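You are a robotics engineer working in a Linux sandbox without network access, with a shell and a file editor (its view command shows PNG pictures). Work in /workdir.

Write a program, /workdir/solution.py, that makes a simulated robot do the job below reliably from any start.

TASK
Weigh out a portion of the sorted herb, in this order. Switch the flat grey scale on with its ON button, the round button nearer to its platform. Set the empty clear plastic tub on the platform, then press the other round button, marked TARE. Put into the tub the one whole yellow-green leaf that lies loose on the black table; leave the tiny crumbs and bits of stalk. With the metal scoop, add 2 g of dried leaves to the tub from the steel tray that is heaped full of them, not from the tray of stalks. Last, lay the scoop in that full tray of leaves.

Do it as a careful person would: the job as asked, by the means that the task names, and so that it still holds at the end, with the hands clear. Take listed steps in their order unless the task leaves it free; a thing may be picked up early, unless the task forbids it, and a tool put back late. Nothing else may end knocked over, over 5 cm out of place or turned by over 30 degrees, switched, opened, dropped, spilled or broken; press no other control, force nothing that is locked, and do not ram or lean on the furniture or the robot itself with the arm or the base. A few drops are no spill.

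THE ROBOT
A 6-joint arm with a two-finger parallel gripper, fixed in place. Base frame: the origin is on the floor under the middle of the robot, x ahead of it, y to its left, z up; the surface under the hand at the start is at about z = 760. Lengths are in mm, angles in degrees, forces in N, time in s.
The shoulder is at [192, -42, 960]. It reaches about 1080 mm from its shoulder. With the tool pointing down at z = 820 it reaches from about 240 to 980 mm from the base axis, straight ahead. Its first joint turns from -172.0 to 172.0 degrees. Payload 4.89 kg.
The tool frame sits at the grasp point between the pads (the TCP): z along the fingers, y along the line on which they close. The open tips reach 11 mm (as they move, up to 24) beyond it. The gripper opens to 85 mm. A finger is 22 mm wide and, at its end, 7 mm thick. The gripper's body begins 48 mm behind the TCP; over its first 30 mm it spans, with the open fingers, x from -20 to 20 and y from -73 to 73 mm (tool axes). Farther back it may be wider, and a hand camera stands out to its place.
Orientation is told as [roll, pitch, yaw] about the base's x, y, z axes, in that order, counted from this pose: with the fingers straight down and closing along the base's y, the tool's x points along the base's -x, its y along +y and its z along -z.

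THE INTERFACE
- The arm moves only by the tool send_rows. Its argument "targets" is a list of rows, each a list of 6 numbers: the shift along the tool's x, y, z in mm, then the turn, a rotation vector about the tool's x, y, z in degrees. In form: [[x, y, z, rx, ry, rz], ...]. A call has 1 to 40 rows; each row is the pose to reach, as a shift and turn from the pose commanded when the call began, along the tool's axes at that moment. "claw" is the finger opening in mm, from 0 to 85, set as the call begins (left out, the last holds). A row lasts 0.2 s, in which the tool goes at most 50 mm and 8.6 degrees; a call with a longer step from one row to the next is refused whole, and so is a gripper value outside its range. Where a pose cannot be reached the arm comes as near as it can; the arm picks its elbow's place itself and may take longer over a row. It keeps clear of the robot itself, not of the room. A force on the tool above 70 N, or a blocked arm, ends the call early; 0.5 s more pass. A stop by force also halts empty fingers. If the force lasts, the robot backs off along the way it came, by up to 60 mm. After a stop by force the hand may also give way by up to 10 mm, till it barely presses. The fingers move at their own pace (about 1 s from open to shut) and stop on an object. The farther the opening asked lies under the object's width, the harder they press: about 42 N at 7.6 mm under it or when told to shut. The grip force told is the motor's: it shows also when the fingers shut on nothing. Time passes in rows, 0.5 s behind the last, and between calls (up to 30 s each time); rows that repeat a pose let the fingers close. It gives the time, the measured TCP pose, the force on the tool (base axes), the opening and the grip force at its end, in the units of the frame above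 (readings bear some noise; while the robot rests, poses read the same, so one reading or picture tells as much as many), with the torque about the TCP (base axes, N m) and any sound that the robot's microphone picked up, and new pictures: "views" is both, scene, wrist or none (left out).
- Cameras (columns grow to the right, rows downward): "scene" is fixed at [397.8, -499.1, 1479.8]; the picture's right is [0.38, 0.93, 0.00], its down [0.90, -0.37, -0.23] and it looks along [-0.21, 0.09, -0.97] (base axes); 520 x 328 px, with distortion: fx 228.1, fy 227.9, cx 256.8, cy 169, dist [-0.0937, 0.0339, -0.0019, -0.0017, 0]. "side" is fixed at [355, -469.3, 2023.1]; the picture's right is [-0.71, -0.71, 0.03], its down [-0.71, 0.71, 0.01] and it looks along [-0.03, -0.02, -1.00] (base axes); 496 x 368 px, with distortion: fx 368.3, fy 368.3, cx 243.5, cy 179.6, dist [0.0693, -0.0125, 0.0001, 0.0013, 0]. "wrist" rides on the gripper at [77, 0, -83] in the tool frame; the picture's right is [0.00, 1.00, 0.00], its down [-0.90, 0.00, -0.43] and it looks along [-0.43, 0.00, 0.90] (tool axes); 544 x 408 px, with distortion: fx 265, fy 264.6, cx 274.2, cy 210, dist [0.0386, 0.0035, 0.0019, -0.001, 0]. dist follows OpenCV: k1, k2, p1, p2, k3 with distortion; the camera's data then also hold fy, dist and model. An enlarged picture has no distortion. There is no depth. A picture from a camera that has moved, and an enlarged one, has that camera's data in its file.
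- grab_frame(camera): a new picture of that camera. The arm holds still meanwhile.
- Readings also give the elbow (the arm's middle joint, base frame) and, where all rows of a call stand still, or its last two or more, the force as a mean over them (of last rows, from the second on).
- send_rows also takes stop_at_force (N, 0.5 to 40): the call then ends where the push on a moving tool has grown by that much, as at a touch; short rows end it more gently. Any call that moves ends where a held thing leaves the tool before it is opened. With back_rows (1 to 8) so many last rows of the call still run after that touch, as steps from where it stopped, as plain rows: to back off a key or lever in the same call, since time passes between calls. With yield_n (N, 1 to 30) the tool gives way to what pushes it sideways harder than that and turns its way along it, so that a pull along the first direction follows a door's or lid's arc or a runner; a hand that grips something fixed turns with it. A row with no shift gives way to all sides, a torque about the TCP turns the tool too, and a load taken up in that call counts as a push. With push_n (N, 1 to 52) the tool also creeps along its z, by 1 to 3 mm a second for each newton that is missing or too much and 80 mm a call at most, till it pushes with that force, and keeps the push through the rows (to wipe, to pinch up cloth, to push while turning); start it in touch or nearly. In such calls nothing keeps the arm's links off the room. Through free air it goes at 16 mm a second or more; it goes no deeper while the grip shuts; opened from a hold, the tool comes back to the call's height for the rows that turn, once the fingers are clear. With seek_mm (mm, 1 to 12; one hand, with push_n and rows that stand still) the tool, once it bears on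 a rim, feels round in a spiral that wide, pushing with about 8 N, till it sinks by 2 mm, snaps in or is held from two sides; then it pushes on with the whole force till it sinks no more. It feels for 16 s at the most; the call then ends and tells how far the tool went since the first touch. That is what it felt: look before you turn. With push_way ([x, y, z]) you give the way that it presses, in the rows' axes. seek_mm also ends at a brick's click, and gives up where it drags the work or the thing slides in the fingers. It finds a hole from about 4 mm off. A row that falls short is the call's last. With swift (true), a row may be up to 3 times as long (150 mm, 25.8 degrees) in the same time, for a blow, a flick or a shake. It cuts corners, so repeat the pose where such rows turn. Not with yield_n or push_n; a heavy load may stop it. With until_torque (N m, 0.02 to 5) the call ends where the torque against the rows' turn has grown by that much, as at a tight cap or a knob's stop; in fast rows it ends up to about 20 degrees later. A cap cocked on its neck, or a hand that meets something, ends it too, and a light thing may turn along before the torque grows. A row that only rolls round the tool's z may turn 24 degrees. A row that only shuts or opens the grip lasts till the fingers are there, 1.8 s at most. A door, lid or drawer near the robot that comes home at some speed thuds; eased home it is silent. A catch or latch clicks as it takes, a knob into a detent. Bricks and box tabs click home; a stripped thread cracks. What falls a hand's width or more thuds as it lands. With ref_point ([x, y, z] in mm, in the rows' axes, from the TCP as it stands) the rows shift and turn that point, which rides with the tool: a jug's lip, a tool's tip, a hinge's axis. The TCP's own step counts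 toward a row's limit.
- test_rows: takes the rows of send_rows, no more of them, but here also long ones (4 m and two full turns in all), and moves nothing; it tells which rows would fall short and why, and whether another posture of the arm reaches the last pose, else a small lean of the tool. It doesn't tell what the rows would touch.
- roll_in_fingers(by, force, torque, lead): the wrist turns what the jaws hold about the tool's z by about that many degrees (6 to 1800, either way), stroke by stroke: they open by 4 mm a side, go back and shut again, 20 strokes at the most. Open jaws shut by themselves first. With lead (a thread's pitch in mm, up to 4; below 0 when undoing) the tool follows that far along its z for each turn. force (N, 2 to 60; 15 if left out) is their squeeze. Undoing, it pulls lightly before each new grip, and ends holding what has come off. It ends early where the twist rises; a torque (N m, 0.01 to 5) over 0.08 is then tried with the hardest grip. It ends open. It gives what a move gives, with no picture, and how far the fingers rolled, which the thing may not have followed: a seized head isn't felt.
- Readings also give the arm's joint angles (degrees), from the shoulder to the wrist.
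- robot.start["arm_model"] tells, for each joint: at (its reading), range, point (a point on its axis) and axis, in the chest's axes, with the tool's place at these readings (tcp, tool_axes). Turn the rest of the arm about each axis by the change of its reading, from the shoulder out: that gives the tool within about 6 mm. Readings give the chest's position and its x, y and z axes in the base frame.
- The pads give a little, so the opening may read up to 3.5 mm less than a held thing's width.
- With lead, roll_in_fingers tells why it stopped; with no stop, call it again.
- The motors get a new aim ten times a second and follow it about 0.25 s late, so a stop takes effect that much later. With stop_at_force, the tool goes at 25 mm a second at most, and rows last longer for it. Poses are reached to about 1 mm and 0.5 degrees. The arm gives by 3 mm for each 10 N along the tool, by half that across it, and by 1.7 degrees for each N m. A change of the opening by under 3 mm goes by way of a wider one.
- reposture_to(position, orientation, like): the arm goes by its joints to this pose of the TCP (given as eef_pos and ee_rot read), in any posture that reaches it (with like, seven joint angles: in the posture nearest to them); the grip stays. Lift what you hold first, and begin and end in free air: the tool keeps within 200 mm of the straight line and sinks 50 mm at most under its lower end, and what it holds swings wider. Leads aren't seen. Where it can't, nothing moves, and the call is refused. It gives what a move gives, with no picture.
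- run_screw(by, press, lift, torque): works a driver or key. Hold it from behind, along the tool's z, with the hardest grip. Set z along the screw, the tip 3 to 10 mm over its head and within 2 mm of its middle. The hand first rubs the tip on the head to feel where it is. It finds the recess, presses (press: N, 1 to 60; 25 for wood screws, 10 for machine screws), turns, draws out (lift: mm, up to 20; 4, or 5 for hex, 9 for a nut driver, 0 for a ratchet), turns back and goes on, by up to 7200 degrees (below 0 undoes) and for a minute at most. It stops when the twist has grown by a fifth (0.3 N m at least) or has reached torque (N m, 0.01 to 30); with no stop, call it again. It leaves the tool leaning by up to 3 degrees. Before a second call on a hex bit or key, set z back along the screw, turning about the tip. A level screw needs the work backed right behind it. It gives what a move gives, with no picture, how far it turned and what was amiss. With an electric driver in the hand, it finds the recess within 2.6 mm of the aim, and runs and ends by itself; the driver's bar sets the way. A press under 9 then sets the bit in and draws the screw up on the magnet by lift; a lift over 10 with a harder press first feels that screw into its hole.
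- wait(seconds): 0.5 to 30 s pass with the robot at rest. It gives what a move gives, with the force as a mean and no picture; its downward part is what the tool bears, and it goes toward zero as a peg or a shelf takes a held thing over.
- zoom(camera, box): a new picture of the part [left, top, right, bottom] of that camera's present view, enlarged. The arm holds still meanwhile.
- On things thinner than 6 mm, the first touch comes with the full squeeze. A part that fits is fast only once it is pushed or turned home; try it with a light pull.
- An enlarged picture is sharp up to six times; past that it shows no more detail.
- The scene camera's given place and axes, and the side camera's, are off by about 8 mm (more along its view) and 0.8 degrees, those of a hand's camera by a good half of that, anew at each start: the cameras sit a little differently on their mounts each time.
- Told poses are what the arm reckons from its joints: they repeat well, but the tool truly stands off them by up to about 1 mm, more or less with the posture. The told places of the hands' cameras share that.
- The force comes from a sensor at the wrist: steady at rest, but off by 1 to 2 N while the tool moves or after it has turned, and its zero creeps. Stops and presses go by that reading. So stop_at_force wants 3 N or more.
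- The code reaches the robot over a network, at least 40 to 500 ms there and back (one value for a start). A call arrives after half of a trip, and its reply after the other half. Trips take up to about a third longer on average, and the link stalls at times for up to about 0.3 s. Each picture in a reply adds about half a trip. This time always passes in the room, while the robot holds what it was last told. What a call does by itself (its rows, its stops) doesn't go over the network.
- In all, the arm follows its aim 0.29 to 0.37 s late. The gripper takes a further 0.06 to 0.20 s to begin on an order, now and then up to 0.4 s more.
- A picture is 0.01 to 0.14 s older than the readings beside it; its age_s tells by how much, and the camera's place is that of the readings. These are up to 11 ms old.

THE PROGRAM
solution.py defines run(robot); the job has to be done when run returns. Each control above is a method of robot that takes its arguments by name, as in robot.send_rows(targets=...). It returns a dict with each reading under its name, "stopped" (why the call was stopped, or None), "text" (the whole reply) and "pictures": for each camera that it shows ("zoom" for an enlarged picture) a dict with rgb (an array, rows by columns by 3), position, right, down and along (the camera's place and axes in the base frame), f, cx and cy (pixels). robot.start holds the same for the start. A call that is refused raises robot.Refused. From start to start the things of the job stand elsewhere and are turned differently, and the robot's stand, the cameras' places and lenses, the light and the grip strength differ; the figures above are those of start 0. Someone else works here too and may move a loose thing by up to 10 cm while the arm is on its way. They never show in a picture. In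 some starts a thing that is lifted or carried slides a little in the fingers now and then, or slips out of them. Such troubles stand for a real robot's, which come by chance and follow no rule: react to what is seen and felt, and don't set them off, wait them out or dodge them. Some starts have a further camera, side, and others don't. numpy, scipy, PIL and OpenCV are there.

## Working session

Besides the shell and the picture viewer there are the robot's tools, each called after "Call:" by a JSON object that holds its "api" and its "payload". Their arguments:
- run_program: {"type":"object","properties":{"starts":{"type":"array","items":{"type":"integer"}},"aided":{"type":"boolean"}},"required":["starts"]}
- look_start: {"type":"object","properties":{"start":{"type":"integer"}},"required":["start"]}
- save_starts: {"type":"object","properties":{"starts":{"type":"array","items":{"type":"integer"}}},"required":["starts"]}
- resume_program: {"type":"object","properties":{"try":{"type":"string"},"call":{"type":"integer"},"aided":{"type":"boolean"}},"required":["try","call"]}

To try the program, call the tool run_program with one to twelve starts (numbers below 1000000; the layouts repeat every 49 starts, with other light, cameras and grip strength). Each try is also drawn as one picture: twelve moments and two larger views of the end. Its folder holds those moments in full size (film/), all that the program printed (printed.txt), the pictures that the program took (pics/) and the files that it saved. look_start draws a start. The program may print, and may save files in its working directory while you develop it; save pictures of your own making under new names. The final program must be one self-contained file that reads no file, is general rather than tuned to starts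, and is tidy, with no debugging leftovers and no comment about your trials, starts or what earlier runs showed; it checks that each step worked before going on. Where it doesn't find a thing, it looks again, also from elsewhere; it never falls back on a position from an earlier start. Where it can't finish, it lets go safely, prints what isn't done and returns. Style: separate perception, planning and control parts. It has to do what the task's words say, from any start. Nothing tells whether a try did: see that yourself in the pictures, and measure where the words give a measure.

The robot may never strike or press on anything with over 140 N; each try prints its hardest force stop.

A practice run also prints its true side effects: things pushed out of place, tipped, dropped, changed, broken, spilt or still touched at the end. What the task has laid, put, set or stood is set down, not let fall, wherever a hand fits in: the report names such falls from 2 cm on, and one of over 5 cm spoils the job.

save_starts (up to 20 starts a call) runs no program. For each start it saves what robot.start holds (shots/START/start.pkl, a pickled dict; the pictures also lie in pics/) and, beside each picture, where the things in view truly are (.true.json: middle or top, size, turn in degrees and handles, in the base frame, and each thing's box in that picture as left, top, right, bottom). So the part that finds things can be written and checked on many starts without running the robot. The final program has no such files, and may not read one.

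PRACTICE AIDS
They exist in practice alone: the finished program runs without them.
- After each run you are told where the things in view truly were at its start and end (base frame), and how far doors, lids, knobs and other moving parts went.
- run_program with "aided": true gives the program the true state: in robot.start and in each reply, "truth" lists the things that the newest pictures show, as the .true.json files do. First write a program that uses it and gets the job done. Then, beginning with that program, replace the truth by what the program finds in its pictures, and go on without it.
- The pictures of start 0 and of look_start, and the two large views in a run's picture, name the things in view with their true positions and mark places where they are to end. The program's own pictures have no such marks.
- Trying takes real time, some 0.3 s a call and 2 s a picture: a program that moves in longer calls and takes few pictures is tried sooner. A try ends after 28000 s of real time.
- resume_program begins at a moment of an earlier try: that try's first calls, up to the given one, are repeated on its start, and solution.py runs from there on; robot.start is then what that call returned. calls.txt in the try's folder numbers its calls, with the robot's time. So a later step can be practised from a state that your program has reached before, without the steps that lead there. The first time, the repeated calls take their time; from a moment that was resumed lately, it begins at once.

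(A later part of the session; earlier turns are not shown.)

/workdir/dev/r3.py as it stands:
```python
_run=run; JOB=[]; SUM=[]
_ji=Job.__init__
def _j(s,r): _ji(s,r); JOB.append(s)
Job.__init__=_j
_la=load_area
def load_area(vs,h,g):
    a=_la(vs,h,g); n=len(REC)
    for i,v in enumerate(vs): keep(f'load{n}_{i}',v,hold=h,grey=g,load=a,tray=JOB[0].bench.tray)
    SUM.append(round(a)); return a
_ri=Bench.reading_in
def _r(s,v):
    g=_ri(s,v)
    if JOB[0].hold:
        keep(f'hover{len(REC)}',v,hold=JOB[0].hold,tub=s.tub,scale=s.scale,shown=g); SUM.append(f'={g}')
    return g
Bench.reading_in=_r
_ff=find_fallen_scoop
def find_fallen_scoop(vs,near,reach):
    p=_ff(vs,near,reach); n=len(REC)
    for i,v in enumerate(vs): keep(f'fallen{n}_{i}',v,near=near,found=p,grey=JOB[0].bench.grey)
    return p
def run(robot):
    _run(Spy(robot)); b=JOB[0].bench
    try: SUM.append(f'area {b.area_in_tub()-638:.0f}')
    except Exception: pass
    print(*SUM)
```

```bash
cd /workdir && ls && wc -l src/*.py dev/aid2.py dev/r3.py && cat src/f_job.py
```

```text
__pycache__
build.sh
dev
pics
runs
shots
solution.py
src
start0
tools
view
  102 src/a_geometry.py
  271 src/b_vision.py
  239 src/c_things.py
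  335 src/d_planning.py
  145 src/e_control.py
  478 src/f_job.py
   15 src/g_run.py
   55 dev/aid2.py
   26 dev/r3.py
 1666 total


# ======================================================================================================
# The job
# ======================================================================================================

TRIES = 6
MOST_LOADS = 12
BENCH = ([-90, -250, 0], [-90, 90, 0], [-90, 380, 0], [-90, -450, 0], [60, 200, 0])
DIG_SPOTS = ([-60, 10], [-10, 10], [-105, 10], [-35, 45], [-85, 45])


class Bench:
    """What is known of the things on the table, and the looks that keep it up to date."""

    def __init__(self, eye):
        self.eye = eye
        self.scale = self.tub = self.leaf = self.scoop = self.grey = None
        self.trays = []

    @property
    def tray(self):
        return self.trays[0]

    def blocks(self):
        tub = [tub_block(self.tub)] if self.tub else []
        return [scale_block(self.scale)] + [tray_block(tray) for tray in self.trays] + tub

    def taken(self, point):
        return any(block.beside(point) < 0 for block in self.blocks())

    def survey(self, start):
        self.eye.arm.rise_to(TABLE_Z + 360)
        if not any(self.study_scale(guess) for guess in self.scale_guesses(start)):
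            raise StepFailed("the scale was not found")
        self.seek_trays()

    def scale_guesses(self, start):
        """Places at which the scale may be: from the fixed cameras, then from looking round with the hand."""
        views = [View(picture) for name, picture in start["pictures"].items() if name != "wrist"]
        ahead = heading_of(self.eye.arm.pose.position)
        guesses = [find_scale(view, view.on_table(), 750) for view in views + [self.eye.view()]]
        yield from best_first(guess for guess in guesses if guess)
        for swerve in (0, -30, 30, -60, 55):
            view = self.eye.look_at(toward(ahead + swerve) * 520 + UP * TABLE_Z, ahead + swerve + 180, 480)
            guess = view and find_scale(view, view.on_table(), 500)
            if guess:
                yield guess

    def study_scale(self, scale):
        """Looks at the scale from three sides, which also shows how the hand's camera sits on its mount."""
        views = []
        for heading, distance in ((180, 450), (270, 320), (180, 320), (90, 320), (90, 230)):
            view = self.eye.look_at(scale.at([-31, 0, 0]), scale.yaw + heading, distance)
            found = view and find_scale(view, scale, 130)
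            if found:
                views, scale = views + [view] if found.distance(scale) < 30 else [view], found
            elif not views:
                return False
        mount, scale = calibrate(views, scale)
        if len(views) < 3 or scale.score < 0.5:
            return False
        self.eye.mount, self.scale, self.grey = mount, scale, platform_colour(views, scale)
        return True

    def seek_trays(self):
        for spot, heading in (([170, 200, 0], 180), ([170, 300, 0], 150), ([170, 0, 0], 180), ([0, 0, 0], 180)):
            view = self.eye.look_at(self.scale.at(spot), self.scale.yaw + heading, 470)
            trays = find_trays(view, self.grey) if view else []
            if trays and trays[0].score > 0.7:
                self.trays = [tray.turned_like(self.scale) for tray in trays]
                return
        raise StepFailed("the tray of leaves was not found")

    def sweep(self):
        for heading in (180, 130, 230):
            for spot in BENCH:
                view = self.eye.look_at(self.scale.at(spot), self.scale.yaw + heading, 480, claw=85)
                if view:
                    yield view

    def seek(self, name, find, last):
        """Finds a thing from close above: where it was last seen, else anywhere on the bench."""
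        def confirmed(place):
            for heading in (180, 130):
                view = self.eye.look_at(np.r_[place.origin[:2], TABLE_Z], self.scale.yaw + heading, 320, claw=85)
                found = view and find(view, place, 170)
                if found:
                    return found
            return None

        place = last and confirmed(last)
        if place:
            return place
        for view in self.sweep():
            place = find(view, view.on_table(), 350)
            place = place and confirmed(place)
            if place:
                return place
        raise StepFailed(f"the {name} was not found")

    def find_leaf(self, view, near, reach):
        leaf = find_leaf(view, near, reach, self.grey)
        return None if leaf is None or self.taken(leaf.origin) else leaf

    def find_scoop(self, view, near, reach):
        return find_scoop(view, near, reach, self.taken)

    def seek_fallen_scoop(self, near):
        """Looks from three sides for the scoop near a spot, however it lies there."""
        spot = np.r_[near.origin[:2], TABLE_Z + 30]
        views = [self.eye.look_at(spot + toward(self.scale.yaw + side) * 45, self.scale.yaw + heading, 330, claw=85)
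                 for heading, side in ((180, 180), (120, 60), (120, 300))]
        views = [view.dim_plants(self.grey) for view in views if view]
        return find_fallen_scoop(views, near, 170) if views else None

    def follow_fallen_scoop(self, view, near, _):
        return accepted([refine([view.dim_plants(self.grey)], SCOOP, near, (5, 3, 2, 1.5))], 0.4)

    def check_scale(self, view):
        if not display_in_place(view, self.scale):
            self.scale = self.seek("scale", find_scale, self.scale)
            raise Mishap("the scale was not where it had been")

    def tub_is_on_platform(self):
        offset = self.scale.local(self.tub.origin)
        return (np.abs(offset[:2]).max() < 10 and abs(offset[2] - PLATFORM_HEIGHT) < 6
                and abs(wrap(self.tub.yaw - self.scale.yaw, 180)) < 7)

    def area_in_tub(self):
        view = self.eye.look_at(self.tub.origin, self.scale.yaw + 90, 280, claw=85)
        if view is None:
            raise StepFailed("the tub is out of reach")
        return herb_area_in_tub(self.eye.enlarged(view, self.tub.origin, 110), self.tub, self.grey)

    def reading_in(self, view):
        return read_display(self.eye.enlarged(view, self.scale.at(DISPLAY_MIDDLE), 62), self.scale)

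    def reading(self, view=None):
        """What the display shows, in the given view if that can be, else from right above it."""
        for heading in (None, 90, 140, 200):
            if heading:
                view = self.eye.look_at(self.scale.at(DISPLAY_MIDDLE), self.scale.yaw + heading, 300)
                if view and not display_in_place(view, self.scale):
                    self.scale = find_scale(view, self.scale, 130) or self.scale
            shown = self.reading_in(view) if view else None
            if shown is not None:
                return shown
        raise StepFailed("the display could not be read")


class Job:
    """The steps of the job. Each ends only when it has been seen to hold."""

    def __init__(self, robot):
        self.start = robot.start
        self.arm = Arm(robot)
        self.eye = Eye(self.arm)
        self.bench = Bench(self.eye)
        self.portion = Portion()
        self.carrying = False
        self.hold = self.scoop_fell_near = None
        self.digs = 0

    @property
    def steps(self):
        return (("finding the scale and the trays", self.survey),
                ("switching the scale on", self.switch_on),
                ("setting the tub on the platform", self.place_tub),
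                ("taring", self.tare),
                ("putting the whole leaf into the tub", self.add_leaf),
                ("adding 2 g of dried leaves", self.add_herb),
                ("laying the scoop in the tray", self.lay_scoop),
                ("checking the portion at the end", self.check_portion))

    # ---- handling --------------------------------------------------------------------------------------

    def attempt(self, action):
        """Repeats an action until it reports that it has been done."""
        reason = "it did not hold"
        for _ in range(TRIES):
            try:
                if action():
                    return
            except Mishap as mishap:
                reason = str(mishap)
                self.let_go()
        raise StepFailed(reason)

    def let_go(self):
        """Sets down what the hand may hold and takes the hand up and clear."""
        scoop = self.hold and self.arm.pose @ self.hold
        try:
            if self.carrying and self.arm.width > 3:
                if self.hold:
                    self.arm.follow(self.scooping.park(self.arm.pose, self.bench.scale))
                self.arm.touch(UP * (TABLE_Z - self.arm.pose.position[2]), 3)
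        except Mishap:
            pass
        if scoop and self.arm.width > 12:
            self.bench.scoop = free_spot(self.bench.scale)
        elif scoop:
            self.scoop_fell_near = Place(*scoop.at([30, 0, 0]))
        self.release(max(self.arm.width + 14, 30))
        self.arm.rise_to(TABLE_Z + 150, speed=20)

    def take_hold(self, opening, least, most, name):
        width = self.arm.grip(opening)
        if not least < width < most:
            raise Mishap(f"the fingers did not get a good hold of the {name}")
        self.carrying = True

    def release(self, opening):
        self.carrying, self.hold = False, None
        self.arm.grip(min(opening, 85))

    def close_in(self, name, find, place, plan, seek):
        """Brings the open fingers round a thing, watching it all the way. Returns the grasp and its place."""
        unseen = 0
        for _ in range(2 * TRIES):
            self.arm.rise_to(TABLE_Z + 120, speed=25)
            grasp = next((grasp for grasp in plan(place) if self.arm.travel(*grasp.path, claw=grasp.opening)), None)
            if grasp is None:
                raise StepFailed(f"there is no way to grip the {name}")
            for distance, leeway in ((110, 8), (45, 4), (0, 4)):
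                guard = {} if distance > 100 else dict(speed=10, stop_at_force=5)
                arrived = self.arm.move(grasp.backed(distance), views="wrist", **guard)
                seen = find(self.eye.view(), place, 130)
                if seen is None and unseen >= 2 and arrived:
                    continue
                if seen is None or not arrived or seen.distance(place) > leeway or abs(wrap(seen.yaw - place.yaw)) > 8:
                    break
                grasp, place = grasp.following(place, seen), seen
            else:
                return grasp, place
            self.arm.move(grasp.backed(110), speed=20)
            seen = seek(seen or place)
            unseen, place = (unseen + 1 if seen.distance(place) < 4 else 0), seen
        raise Mishap(f"the fingers did not get round the {name}")

    def approach(self, name, find, place, plan):
        return self.close_in(name, find, place, plan, lambda last: self.bench.seek(name, find, last))

    def press(self, button):
        """Presses a button of the scale with shut fingers; returns the view from above it afterwards."""
        def over(height):
            return Pose(self.bench.scale.at(button) + UP * (24 + height), tool_axes(self.bench.scale.yaw + 90))

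        self.arm.rise_to(TABLE_Z + 120)
        if not self.arm.travel(over(100), claw=0, views="wrist"):
            raise StepFailed("the button is out of reach")
        self.bench.check_scale(self.eye.view())
        self.arm.move(over(12), speed=25, views="wrist")
        self.bench.check_scale(self.eye.view())
        self.arm.touch(-UP * 19, 6)
        self.arm.move(over(100), speed=25, views="wrist")
        return self.eye.view()

    # ---- the scale, the tub and the leaf ---------------------------------------------------------------

    def survey(self):
        self.bench.survey(self.start)

    def switch_on(self):
        def once():
            if self.bench.reading() != BLANK:
                return True
            view = self.press(ON_BUTTON)
            self.arm.pause(1.0)
            return self.bench.reading(view) != BLANK

        self.attempt(once)

    def place_tub(self):
        bench = self.bench

        def once():
            bench.tub = bench.seek("tub", find_tub, bench.tub)
            if bench.tub_is_on_platform():
                bench.tub = bench.tub.turned_like(bench.scale)
                return True
            grasp, bench.tub = self.approach("tub", find_tub, bench.tub, lambda tub: tub_grasps(tub, bench.scale))
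            self.take_hold(0, 2, 14, "tub")
            self.arm.move(grasp.onward[0], speed=15)
            self.arm.move(*grasp.onward[1:-1], speed=25, spin=6)
            bench.tub = Place(bench.scale.x, bench.scale.y, yaw=bench.scale.yaw)
            self.arm.touch(-UP * 28, 3)
            self.release(30)
            self.arm.shift(-self.arm.pose.axes[:, 2] * 70, speed=15)
            return False

        self.attempt(once)

    def tare(self):
        def once():
            view = self.press(TARE_BUTTON)
            for _ in range(3):
                self.arm.pause(1.0)
                if self.bench.reading(view) == 0:
                    return True
                view = self.eye.view()
            return False

        if self.bench.reading() in (BLANK, 0):
            raise StepFailed("the scale does not show the tub's weight")
        self.attempt(once)

    def add_leaf(self):
        bench = self.bench

        def plan(leaf):
            return leaf_grasps(leaf, bench.tub, bench.scale, bench.blocks() + scoop_blocks(bench.scoop))

        def once():
            if bench.leaf and bench.area_in_tub() > 300:
                return True
            bench.leaf = bench.seek("leaf", bench.find_leaf, bench.leaf)
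            grasp, bench.leaf = self.approach("leaf", bench.find_leaf, bench.leaf, plan)
            self.arm.touch(-UP * 8, 4)
            self.arm.shift(UP * 3)
            if not grasp.final:
                self.take_hold(20, 21, 50, "leaf")
                self.arm.move(*grasp.onward, speed=10)
                self.let_go()
                return False
            self.take_hold(20, LEAF_WIDTH - 1.3, LEAF_WIDTH + 2, "leaf")
            self.arm.move(*grasp.onward, speed=20)
            self.arm.touch(-UP * 8, 3)
            self.release(self.arm.width + 14)
            self.arm.shift(UP * 70, speed=20)
            return False

        bench.scoop = bench.seek("scoop", bench.find_scoop, bench.scoop)
        self.attempt(once)

    # ---- the scoop -------------------------------------------------------------------------------------

    @property
    def scooping(self):
        return Scooping(self.hold)

    def seek_scoop(self, last):
        fallen = self.scoop_fell_near and self.bench.seek_fallen_scoop(self.scoop_fell_near)
        self.scoop_fell_near = fallen and Place(*fallen.at([30, 0, 0]))
        return fallen or self.bench.seek("scoop", self.bench.find_scoop, last)

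    def take_scoop(self):
        """Takes the scoop in the working grip and leaves it over the free spot."""
        bench = self.bench

        def find(view, near, reach):
            return (bench.follow_fallen_scoop if self.scoop_fell_near else bench.find_scoop)(view, near, reach)

        def plan(scoop):
            return scoop_grasps(scoop, bench.scale, bench.blocks())

        def once():
            grasp, scoop = self.close_in("scoop", find, self.seek_scoop(bench.scoop), plan, self.seek_scoop)
            bench.scoop, self.scoop_fell_near = scoop, self.scoop_fell_near and scoop
            self.arm.grip(24)
            self.arm.shift(scoop.pose.axes[:, 0] * SEATING_PUSH, speed=2)
            self.take_hold(0, 14, 24, "scoop")
            self.hold, self.scoop_fell_near = self.arm.pose.inverse @ scoop.pose, None
            self.arm.move(grasp.onward[0], speed=12)
            self.arm.move(*grasp.onward[1:], speed=25, spin=7, views="wrist")
            if grasp.final and self.watch_scoop():
                return True
            self.let_go()
            return False

        if self.hold is None:
            self.attempt(once)

    def watch_scoop(self):
        """Follows how the scoop sits in the fingers. Returns whether it still sits well."""
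        if self.arm.width < 12:
            raise Dropped("the scoop slipped out of the fingers")
        seen = scoop_in_hand(self.eye.view(), self.hold)
        self.hold = seen or self.hold
        return bool(seen) and sits_well(seen)

    def measure_load(self):
        views = []
        for side in (-1, 1):
            self.arm.follow(self.scooping.show_load(self.arm.pose, self.bench.tray, side), views="wrist")
            views.append(self.eye.view())
        self.watch_scoop()
        return load_area(views, self.hold, self.bench.grey)

    def load_scoop(self, most):
        """Digs up leaves and lets some slide back until they cover at most `most`; returns what they cover."""
        tray = self.bench.tray
        stroke = np.interp(most, (500, 1100, 2700), (4, 10, 30))
        for _ in range(TRIES):
            self.digs += 1
            self.arm.follow(self.scooping.dig(self.arm.pose, tray, DIG_SPOTS[(self.digs - 1) % len(DIG_SPOTS)], stroke))
            self.arm.follow(shaking(self.arm.pose, toward(heading_of(self.arm.pose.axes[:, 0])) * 15), swift=True)
            load = self.measure_load()
            for pitch in (50, 62, 74, 85, 85):
                if load > most:
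                    self.arm.follow(self.scooping.shed(self.arm.pose, tray, pitch))
                    self.arm.follow(shaking(self.arm.pose, toward(tray.yaw + 95) * 12), swift=True)
                    load = self.measure_load()
            if min(250, most / 3) < load <= most:
                return load
            stroke += 8
        raise Mishap("the scoop took up no fitting load")

    def hover(self, speed):
        """Holds the scoop over the tub and sees that all is in place. Returns whether the scoop sits well."""
        bench = self.bench
        self.arm.follow(self.scooping.hover(self.arm.pose, bench.scale, speed), views="wrist")
        well = self.watch_scoop()
        view = self.eye.view()
        view.hide((view.tool @ self.hold).at(SCOOP_POINTS))
        if refine([view], TUB, bench.tub, (4, 3, 2, 1.5), x=3, y=3, yaw=2).score < 0.45:
            raise Mishap("the tub was not where it had been")
        return well

    def pour(self, load):
        """Carries the load to the tub and tips it in. Returns what the display then shows, if it can be read."""
        scale = self.bench.scale
        self.hover(35)
        self.portion.add(load)
        self.arm.follow(self.scooping.tip_out(self.arm.pose, scale))
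        self.arm.follow(shaking(self.arm.pose, toward(scale.yaw + Scooping.POUR_HEADING) * 10), swift=True)
        self.arm.follow(self.scooping.tip_back(self.arm.pose, scale))
        well = self.hover(25)
        shown = self.bench.reading_in(self.eye.view())
        if not well:
            self.let_go()
        return shown

    def weigh(self):
        """Reads the display with a free hand, after seeing to it that the tub stands alone on the platform."""
        if self.scoop_fell_near:
            self.take_scoop()
        if self.hold:
            self.let_go()
        self.place_tub()
        return self.bench.reading()

    def add_herb(self):
        def once():
            shown = 0 if self.digs == 0 and not self.scoop_fell_near else None
            for _ in range(MOST_LOADS):
                shown = self.weigh() if shown is None else shown
                if shown == BLANK or shown > Portion.GRAMS:
                    raise StepFailed(f"the display shows {shown}")
                self.portion.note(shown)
                if shown == Portion.GRAMS and not self.portion.has_room:
                    return True
                self.take_scoop()
                shown = self.pour(self.load_scoop(self.portion.largest_load))
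            return False

        self.attempt(once)

    def lay_scoop(self):
        tray = self.bench.tray

        def once():
            self.take_scoop()
            self.arm.follow(self.scooping.lay(self.arm.pose, tray))
            self.arm.touch(-UP * 32, 4, speed=4)
            self.scoop_fell_near = Place(*(self.arm.pose @ self.hold).at([30, 0, 0]))
            self.release(HANDLE_OPENING)
            self.arm.shift(UP * 110, speed=15)
            scoop = self.bench.scoop = self.seek_scoop(None)
            return tray_block(tray).beside(scoop.at(SCOOP_POINTS)).max() < 0

        self.attempt(once)

    def check_portion(self):
        self.bench.tub = self.bench.seek("tub", find_tub, self.bench.tub)
        shown = self.bench.reading()
        if not self.bench.tub_is_on_platform() or shown != Portion.GRAMS:
            raise StepFailed(f"the display shows {shown} g" if shown != Portion.GRAMS else "the tub has shifted")
```

```bash
cd /workdir && cat src/d_planning.py src/e_control.py src/g_run.py
```

```text
# ======================================================================================================
# Planning
# ======================================================================================================

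def twist_between(begin, end):
    """The turn about the vertical from one pose to another, the short way round."""
    quaternion = Rotation.from_matrix(end.axes @ begin.axes.T).as_quat()
    return wrap(2 * np.degrees(np.arctan2(quaternion[2], quaternion[3])))


def glide(begin, end, speed=45.0, spin=8.0, pivot=(0, 0, 0), long_way=False, ease=False):
    """Poses after `begin` up to `end`, `speed` mm and `spin` degrees apart; the tool's `pivot` goes straight."""
    twist = twist_between(begin, end)
    swing = Rotation.from_matrix(turn("z", -twist) @ end.axes @ begin.axes.T).as_rotvec()
    if long_way:
        twist -= np.copysign(360.0, twist)
    first, last = begin.at(pivot), end.at(pivot)
    angle = np.hypot(twist, np.degrees(np.linalg.norm(swing)))
    way = np.linalg.norm(last - first) + np.radians(angle) * np.linalg.norm(pivot)
    count = max(1, int(np.ceil(max(way / speed, angle / spin) * (np.pi / 2 if ease else 1))))
    parts = np.arange(1, count + 1) / count
    poses = []
    for part in (1 - np.cos(np.pi * parts)) / 2 if ease else parts:
        axes = turn("z", twist * part) @ Rotation.from_rotvec(swing * part).as_matrix() @ begin.axes
        poses.append(Pose(first + (last - first) * part - axes @ pivot, axes))
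    return poses


def sketch(begin, end, long_way=False):
    """A way in few poses, enough to test it."""
    return glide(begin, end, speed=250, spin=35, long_way=long_way)


def viewpoints(point, heading, distance):
    """Tool poses from which the hand's camera sees a point above the fingers, the most wanted first."""
    sight = turn("y", -12.5) @ UP
    for swerve in (0, 30, -30, 60, -60):
        for lean in (12.5, 0, -12, -25):
            axes = tool_axes(heading + swerve, lean)
            yield Pose(point - axes @ (sight * distance + LENS_IN_TOOL), axes)


@dataclass
class Block:
    """The room that a thing takes up above the table, in its own frame; with a wall it is open inside."""
    place: Place
    x: tuple
    y: tuple
    height: float
    rounding: float = 10.0
    wall: float = np.inf

    def beside(self, points):
        """How far points lie outside the footprint."""
        local = Place(self.place.x, self.place.y, yaw=self.place.yaw).local(points)
        beyond = np.abs(local[..., :2] - [np.mean(self.x), np.mean(self.y)])
        beyond -= np.array([np.ptp(self.x), np.ptp(self.y)]) / 2 - self.rounding
        return np.linalg.norm(np.maximum(beyond, 0), axis=-1) + np.minimum(beyond.max(axis=-1), 0) - self.rounding

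    def gaps(self, points):
        beside = self.beside(points)
        return np.maximum.reduce([beside, -beside - self.wall, points[..., 2] - TABLE_Z - self.height])


def clearance(points, blocks):
    return min((float(block.gaps(points).min()) for block in blocks), default=np.inf)


def scale_block(scale):
    return Block(scale, (-148, 85), (-83, 83), PLATFORM_HEIGHT)


def tub_block(tub):
    return Block(tub, (-74, 74), (-94, 94), tub.z - TABLE_Z + TUB_HEIGHT, 24, wall=12)


def tray_block(tray):
    return Block(tray, (-160, 160), (-113, 113), 45, 30, wall=17)


def scoop_blocks(scoop):
    return [Block(scoop, (0, 102), (-30, 30), 35), Block(scoop, (-67, 0), (-11, 11), 33)]


def hand_points(opening):
    """Points on the outside of the gripper and its camera, in the tool frame."""
    half = opening / 2
    depths, thick = (-200, -100, -71, -27, 2, 24), (50, 45, 20, 17, 11, 11)
    wide = (50, 50, 71, half + 33, half + 15, half + 7)
    rings = [box_corners(np.interp(z, depths, thick) * np.linspace(-1, 1, 3),
                         np.interp(z, depths, wide) * np.linspace(-1, 1, 9), (z,)) for z in range(24, -201, -8)]
    return np.vstack(rings + [box_corners((50, 75, 100), (-30, 0, 30), (-68, -105))])


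SCOOP_POINTS = np.vstack([SCOOP_RIM, HANDLE_SIDE - [0, 0, 11],
                          box_corners(range(0, 81, 10), (-20, 0, 20), (-SCOOP_DEPTH,))])


@dataclass
class Grasp:
    """How to take a thing: the tool's pose at it, the way back from there, and where to carry it."""
    pose: Pose
    opening: float
    back: np.ndarray
    onward: list
    cost: float = 0.0
    final: bool = True

    def backed(self, distance):
        return self.pose.shifted(self.back * distance)

    @property
    def overhead(self):
        return Pose(self.pose.position + UP * 150, tool_axes(heading_of(self.pose.axes[:, 0])))

    @property
    def path(self):
        """The whole way, with a turn to either side that keeps it off the ends of the wrist's range."""
        turned = [Pose(self.pose.position, turn("z", angle) @ self.pose.axes) for angle in (-7, 7)]
        return [self.overhead, self.backed(110)] + turned + self.onward

    def following(self, old, new):
        """The same grasp on a thing that has been seen a little off its old place."""
        change = Place(*new.origin, new.yaw).pose @ Place(*old.origin, old.yaw).pose.inverse
        return replace(self, pose=change @ self.pose, back=change.axes @ self.back)


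def cheapest_first(grasps):
    return sorted(grasps, key=lambda grasp: grasp.cost)


def tub_grasps(tub, scale):
    """Pinches of a wall of the tub, each with the way to the platform; walls toward the robot come first."""
    grasps = []
    for wall in (0, 90, 180, 270):
        grip = toward(wall) * (TUB_HALF[wall // 90 % 2] - 3.3) + UP * TUB_HEIGHT
        for side in (-1, 1):
            hold = Pose(grip, tool_axes(wall + 90 * side, 0, 13 * side))
            pose = tub.pose @ hold
            for yaw in (scale.yaw, scale.yaw + 180):
                goal = Place(scale.x, scale.y, TABLE_Z + PLATFORM_HEIGHT, yaw).pose @ hold
                above = goal.shifted(UP * 22)
                lifted = Pose(np.r_[pose.position[:2], max(above.position[2], pose.position[2] + 25)], pose.axes)
                cost = (scale.local(pose.position)[0] + 0.3 * scale.local(goal.position)[0]
                        + 0.4 * abs(wrap(yaw - tub.yaw)) + 20 * (wall % 180 > 0) + 5 * side)
                grasps.append(Grasp(pose, 38, -pose.axes[:, 2], [lifted] + sketch(lifted, above) + [goal], cost))
    return cheapest_first(grasps)


def free_spot(scale):
    """Open table beside the scale, where the scoop can be turned round or laid down."""
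    return Place(*scale.at([-50, 280, 0])[:2], TABLE_Z + SCOOP_DEPTH, scale.yaw + 90)


def way_into_the_open(pose, hand, scale, blocks):
    """The short slide just over the table that takes the hand farthest from other things."""
    def merit(slide):
        blocked = min(clearance(pose.shifted(slide * part).at(hand), blocks) for part in (0.3, 0.6, 1)) < 0
        spot = pose.position + slide
        room = min(block.beside(spot) for block in blocks)
        return min(room, 80) - 0.1 * np.linalg.norm(spot - free_spot(scale).origin) - 1000 * blocked

    lifted = pose.shifted(UP * 3)
    return [lifted, lifted.shifted(max((toward(heading) * 60 for heading in range(0, 360, 30)), key=merit))]


def leaf_grasps(leaf, tub, scale, blocks):
    """Pinches across the leaf's width, with the way into the tub; else pinches that draw it into the open."""
    grasps = []
    for skew in (0, 12, -12, 30, -30, 50, -50, 70, -70, 90):
        opening = 16 + np.hypot(LEAF_WIDTH * np.cos(np.radians(skew)), LEAF_LENGTH * np.sin(np.radians(skew)))
        for heading in (leaf.yaw + skew, leaf.yaw + skew + 180):
            pose, hand = Pose(leaf.origin + UP * 27, tool_axes(heading)), hand_points(opening)
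            room, final = clearance(pose.at(hand), blocks), abs(skew) < 20
            if room <= 0:
                continue
            lifted = Pose(np.r_[pose.position[:2], tub.z + TUB_HEIGHT + 33], pose.axes)
            above = Pose(np.r_[tub.at([0, -20, 0])[:2], lifted.position[2]], pose.axes)
            onward = ([lifted, above, above.shifted(-UP * 42)] if final
                      else way_into_the_open(pose, hand, scale, blocks))
            cost = abs(skew) + 12 * max(0, 7 - room) + 0.05 * abs(wrap(heading - tub.yaw - 150)) + 40 * (not final)
            grasps.append(Grasp(pose, opening, UP, onward, cost, final))
    return cheapest_first(grasps)


WORKING_LEAN = 40.0
SEATING_PUSH = 10.0
HANDLE_OPENING = 34.0


def handle_grip(scoop, lean, skew=0.0, tilt=0.0):
    """The tool's pose on the scoop's handle, a seating push short of the back plate and off the table."""
    behind = 1 + SEATING_PUSH + 23.5 * abs(np.sin(np.radians(lean))) + 11 * np.cos(np.radians(lean))
    frame = turn("ZYX", [scoop.yaw + skew, scoop.pitch, tilt])
    pose = Pose(scoop.at([-behind, 0, SCOOP_NECK[2]]) + 6 * frame[:, 2], frame @ tool_axes(0, lean))
    too_low = TABLE_Z + 2 - pose.at(hand_points(HANDLE_OPENING))[:, 2].min()
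    return pose.shifted(frame[:, 2] * max(too_low, 0) / frame[2, 2])


def scoop_grasps(scoop, scale, blocks):
    """Grips on the scoop's handle: the leaning one to work with, else one to move it to open table first."""
    def stays_over_bench(pose):
        wrist = pose.at([0, 0, -300])
        from_scale = np.linalg.norm(scale.local(wrist)[:2])
        return from_scale < max(460, scoop.distance(scale) + 60) and np.hypot(*wrist[:2]) > 300

    solids = [replace(block, wall=np.inf) for block in blocks]
    askew = abs(wrap(scoop.roll)) > 25
    grasps = []
    for lean, tilt, cost in ((WORKING_LEAN, 0, 0), (0, 0, 100), (0, 20, 150), (0, -20, 150), (-20, 0, 200)):
        for skew in (0, 6, -6, 12, -12):
            pose = handle_grip(scoop, lean, skew, tilt)
            room = clearance(pose.at(hand_points(HANDLE_OPENING)), blocks)
            if room <= 0 or (askew and lean):
                continue
            parked = free_spot(scale).pose @ replace(scoop, roll=0).pose.inverse @ pose
            held = np.vstack([(pose.inverse @ scoop.pose).at(SCOOP_POINTS), hand_points(20)])
            for long_way in (False, True):
                for lift in (25, 50, 85):
                    lifted, above = pose.shifted(UP * lift), parked.shifted(UP * lift)
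                    way = glide(lifted, above, 30, 12, long_way=long_way)
                    if lift == 85 or min(clearance(step.at(held), solids) for step in way) > 8:
                        break
                if all(stays_over_bench(step) for step in [lifted] + way):
                    grasps.append(Grasp(pose, HANDLE_OPENING, UP, [lifted] + sketch(lifted, above, long_way),
                                        cost + 3 * abs(skew) + 30 * max(0, 7 - room) + 10 * long_way,
                                        final=lean == WORKING_LEAN))
    return cheapest_first(grasps)


def sits_well(hold):
    """Whether the scoop is near enough to the working grip."""
    ideal = turn("y", -WORKING_LEAN) @ turn("x", 180)
    return angle_between(hold.axes, ideal) < 32 and abs(Scooping(hold).lean - WORKING_LEAN) < 14


class Scooping:
    """Ways for the tool that holds the scoop, told by where the scoop's lip is and how far it points down."""

    DIG_HEADING, POUR_HEADING = 70.0, 97.0
    LEAN_RANGE = (-72.0, 50.0)

    def __init__(self, hold):
        self.lip = hold.at(SCOOP_LIP)
        self.lean = float(np.degrees(np.arctan2(hold.axes[2, 0], hold.axes[0, 0])))

    def pose(self, frame, lip, pitch, heading):
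        axes = tool_axes(frame.yaw + heading, np.clip(self.lean - pitch, *self.LEAN_RANGE))
        return Pose(frame.at(lip) - axes @ self.lip, axes)

    def through(self, begin, frame, heading, *legs):
        """Each leg is (lip, pitch, mm a row)."""
        poses = [begin]
        for lip, pitch, speed in legs:
            poses += glide(poses[-1], self.pose(frame, lip, pitch, heading), speed, min(6.0, 1.5 + speed / 4),
                           self.lip, ease=speed > 30)
        return poses[1:]

    def over_tray(self, begin, tray, *legs):
        return self.through(begin, tray, self.DIG_HEADING, *legs)

    def dig(self, begin, tray, spot, stroke):
        """Down into the heap, `stroke` mm along through it up to a spot, and up with the bowl level."""
        def lip(way, height):
            return np.r_[spot, height] + toward(self.DIG_HEADING) * way

        return self.over_tray(begin, tray, (lip(-stroke - 15, 110), 20, 30), (lip(-stroke - 15, 44), 35, 20),
                              (lip(-stroke, 12), 35, 5), (lip(0, 12), 30, 8), (lip(10, 55), 0, 6),
                              ([-50, 40, 115], -15, 20))

    def shed(self, begin, tray, pitch):
        """Tips the bowl forward low over the heap, so that some of its load slides back."""
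        return self.through(begin, tray, 95, ([-95, -5, 80], 20, 20), ([-95, -15, 58], pitch, 20))

    def show_load(self, begin, tray, side):
        return self.over_tray(begin, tray, ([-50 + 15 * side, 30, 140], -5, 20))

    def hover(self, begin, scale, speed):
        """Level over the tub, where the camera sees the display beside the scoop."""
        return self.through(begin, scale, 62, ([5, 5, 135], -3, speed))

    def tip_out(self, begin, scale):
        """Tips the bowl past upright, with its lip just over the middle of the tub."""
        return self.through(begin, scale, self.POUR_HEADING, ([0, -5, 88], 35, 20), ([0, -10, 72], 65, 20),
                            ([0, -15, 75], 115, 20))

    def tip_back(self, begin, scale):
        return self.through(begin, scale, self.POUR_HEADING, ([0, -5, 95], 45, 25))

    def park(self, begin, scale):
        """Up and level where the scoop is, then over to the free spot and down to just above the table."""
        here = scale.local(begin.at(self.lip))
        height = max(here[2], 125) if np.linalg.norm(here[:2] - [-50, 380]) > 60 else here[2]
        rising = glide(begin, begin.shifted(UP * (height - here[2])), 20)
        return rising + self.through(rising[-1], scale, 90, (np.r_[here[:2], height], 0, 20),
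                                     ([-50, 380, height], 0, 25), ([-50, 380, 24], 0, 15))

    def lay(self, begin, tray):
        """Level over the heap, with the handle and the fingers inside the tray's rim."""
        return self.through(begin, tray, 30, ([55, 42, 120], 0, 35), ([55, 42, 48], 0, 20))


def shaking(pose, offset, times=3):
    return [pose.shifted(offset * sign) for sign in (1, -1) * times + (0,)]


class Portion:
    """Tells how much may still be added. Loads are known by the area that they cover on the scoop.

    The display rounds to whole grams and shows anything under two as zero, so it hides how near the goal is.
    """

    GRAMS = 2
    LEAST_AREA_PER_GRAM = 1250.0
    SMALL_LOAD = 500.0

    def __init__(self):
        self.most_in_tub = 0.15

    def add(self, load):
        self.most_in_tub += load / self.LEAST_AREA_PER_GRAM

    def note(self, shown):
        self.most_in_tub = min(self.most_in_tub, max(shown, 1) + 0.5)
        self.most_in_tub = max(self.most_in_tub, shown - 0.5)

    @property
    def largest_load(self):
        return (self.GRAMS + 0.35 - self.most_in_tub) * self.LEAST_AREA_PER_GRAM

    @property
    def has_room(self):
        return self.largest_load > self.SMALL_LOAD


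# ======================================================================================================
# Control
# ======================================================================================================

class StepFailed(Exception):
    """A step of the job could not be brought to its end."""


class Mishap(Exception):
    """A try at a step went wrong; the step may be tried again."""


class Dropped(Mishap):
    """What the fingers held has left them."""


class Arm:
    """Moves the tool between poses in the base frame and keeps track of the commanded pose."""

    MAX_ROWS = 40

    def __init__(self, robot):
        self.robot = robot
        self.reply = robot.start
        self.pose = pose_of(robot.start)

    @property
    def width(self):
        return self.reply["width"]

    def _rows(self, poses):
        relative = [self.pose.inverse @ pose for pose in poses]
        return [np.r_[step.position, Rotation.from_matrix(step.axes).as_rotvec(degrees=True)].tolist()
                for step in relative]

    def can_follow(self, poses):
        try:
            return "would fall short" not in self.robot.test_rows(targets=self._rows(poses))["text"]
        except self.robot.Refused:
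            return False

    def way_round(self, goal, *onward):
        """Whether the arm must turn the long way round to a pose and go on from there; None if it cannot."""
        for long_way in (False, True) if abs(twist_between(self.pose, goal)) > 10 else (False,):
            if self.can_follow(sketch(self.pose, goal, long_way) + list(onward)):
                return long_way
        return None

    def follow(self, poses, views=None, **options):
        """Runs through the poses. Returns False if a touch that was asked for ends the way early."""
        for first in range(0, len(poses), self.MAX_ROWS):
            batch = poses[first:first + self.MAX_ROWS]
            if views and first + self.MAX_ROWS >= len(poses):
                options["views"] = views
            begin, self.reply = self.pose, self.robot.send_rows(targets=self._rows(batch), **options)
            self.pose = pose_of(self.reply)
            why = self.reply["stopped"]
            if why and "left the tool" in why:
                raise Dropped("it slipped out of the fingers")
            if why and "stop_at_force" in options:
                if "row's line" in why:
                    self.pose = self._nearest_on([begin] + batch)
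                return False
            if why or "out of reach" in self.reply["text"]:
                raise Mishap(why or "a pose was out of reach")
            astray = (np.linalg.norm(self.pose.position - batch[-1].position) > 2
                      or angle_between(self.pose.axes, batch[-1].axes) > 1)
            if not astray or np.linalg.norm(self.reply["wrist_force"]) > 4:
                self.pose = batch[-1]
        return True

    def _nearest_on(self, path):
        nearest = []
        for begin, end in zip(path, path[1:]):
            step = end.position - begin.position
            part = np.clip((self.pose.position - begin.position) @ step / max(step @ step, 1e-9), 0, 1)
            nearest.append(Pose(begin.position + step * part, end.axes))
        return min(nearest, key=lambda pose: np.linalg.norm(pose.position - self.pose.position))

    def move(self, *goals, speed=45.0, spin=8.0, **options):
        poses = [self.pose]
        for goal in goals:
            poses += glide(poses[-1], goal, speed, spin)
        return self.follow(poses[1:], **options)

    def travel(self, goal, *onward, **options):
        """Goes through free air to a pose from which `onward` can follow; returns False if there is no way."""
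        long_way = self.way_round(goal, *onward)
        return long_way is not None and self.follow(glide(self.pose, goal, long_way=long_way), **options)

    def shift(self, offset, **options):
        return self.move(self.pose.shifted(offset), **options)

    def rise_to(self, height, **options):
        if self.pose.position[2] < height:
            self.shift(UP * (height - self.pose.position[2]), **options)

    def touch(self, offset, force, speed=2.0):
        """Moves slowly by at most `offset`; returns whether the tool met something."""
        return not self.shift(offset, speed=speed, stop_at_force=force)

    def grip(self, opening):
        self.follow([self.pose] * 2, claw=opening)
        return self.width

    def pause(self, seconds):
        self.reply = self.robot.wait(seconds=seconds)

    def heard(self, sound):
        return any(line.startswith("heard") and sound in line for line in self.reply["text"].splitlines())


class Eye:
    """The camera on the hand."""

    def __init__(self, arm):
        self.arm = arm
        self.mount = np.zeros(6)

    def _view(self, picture):
        return View(picture, pose_of(self.arm.reply), self.arm.width, self.mount)

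    def view(self):
        """The picture that came with the last move, or else a new one."""
        picture = self.arm.reply["pictures"].get("wrist")
        return self._view(picture) if picture else self.fresh_view()

    def fresh_view(self):
        return self._view(self.arm.robot.grab_frame(camera="wrist")["pictures"]["wrist"])

    def enlarged(self, view, point, half):
        """A new, enlarged picture of what lies within `half` mm of a point in the present view."""
        middle, extent = view.project(point), np.array([4 / 3, 1]) * half / view.mm_per_pixel(point)
        box = np.r_[np.clip(middle - extent, 0, view.size - 40), np.clip(middle + extent, 40, view.size)]
        return self._view(self.arm.robot.zoom(camera="wrist", box=[int(edge) for edge in box])["pictures"]["zoom"])

    def look_at(self, point, heading, distance, **options):
        """Brings the camera over a point and returns the view; None if the arm gets nowhere near."""
        self.arm.rise_to(TABLE_Z + 130)
        for pose in viewpoints(point, heading, distance):
            if self.arm.travel(pose, views="wrist", **options):
                return self.view()
        return None


def run(robot):
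    job = Job(robot)
    for number, (_, step) in enumerate(job.steps):
        try:
            step()
        except (StepFailed, Mishap, robot.Refused) as trouble:
            print(f"Stopped: {trouble}. Not done: {'; '.join(name for name, _ in job.steps[number:])}.")
            try:
                job.let_go()
            except (Mishap, robot.Refused) as further:
                print(f"The hand could not be taken clear: {further}.")
            return
    print("Done: the leaf and 2 g of dried leaves are in the tub, and the scoop lies in the tray.")
```

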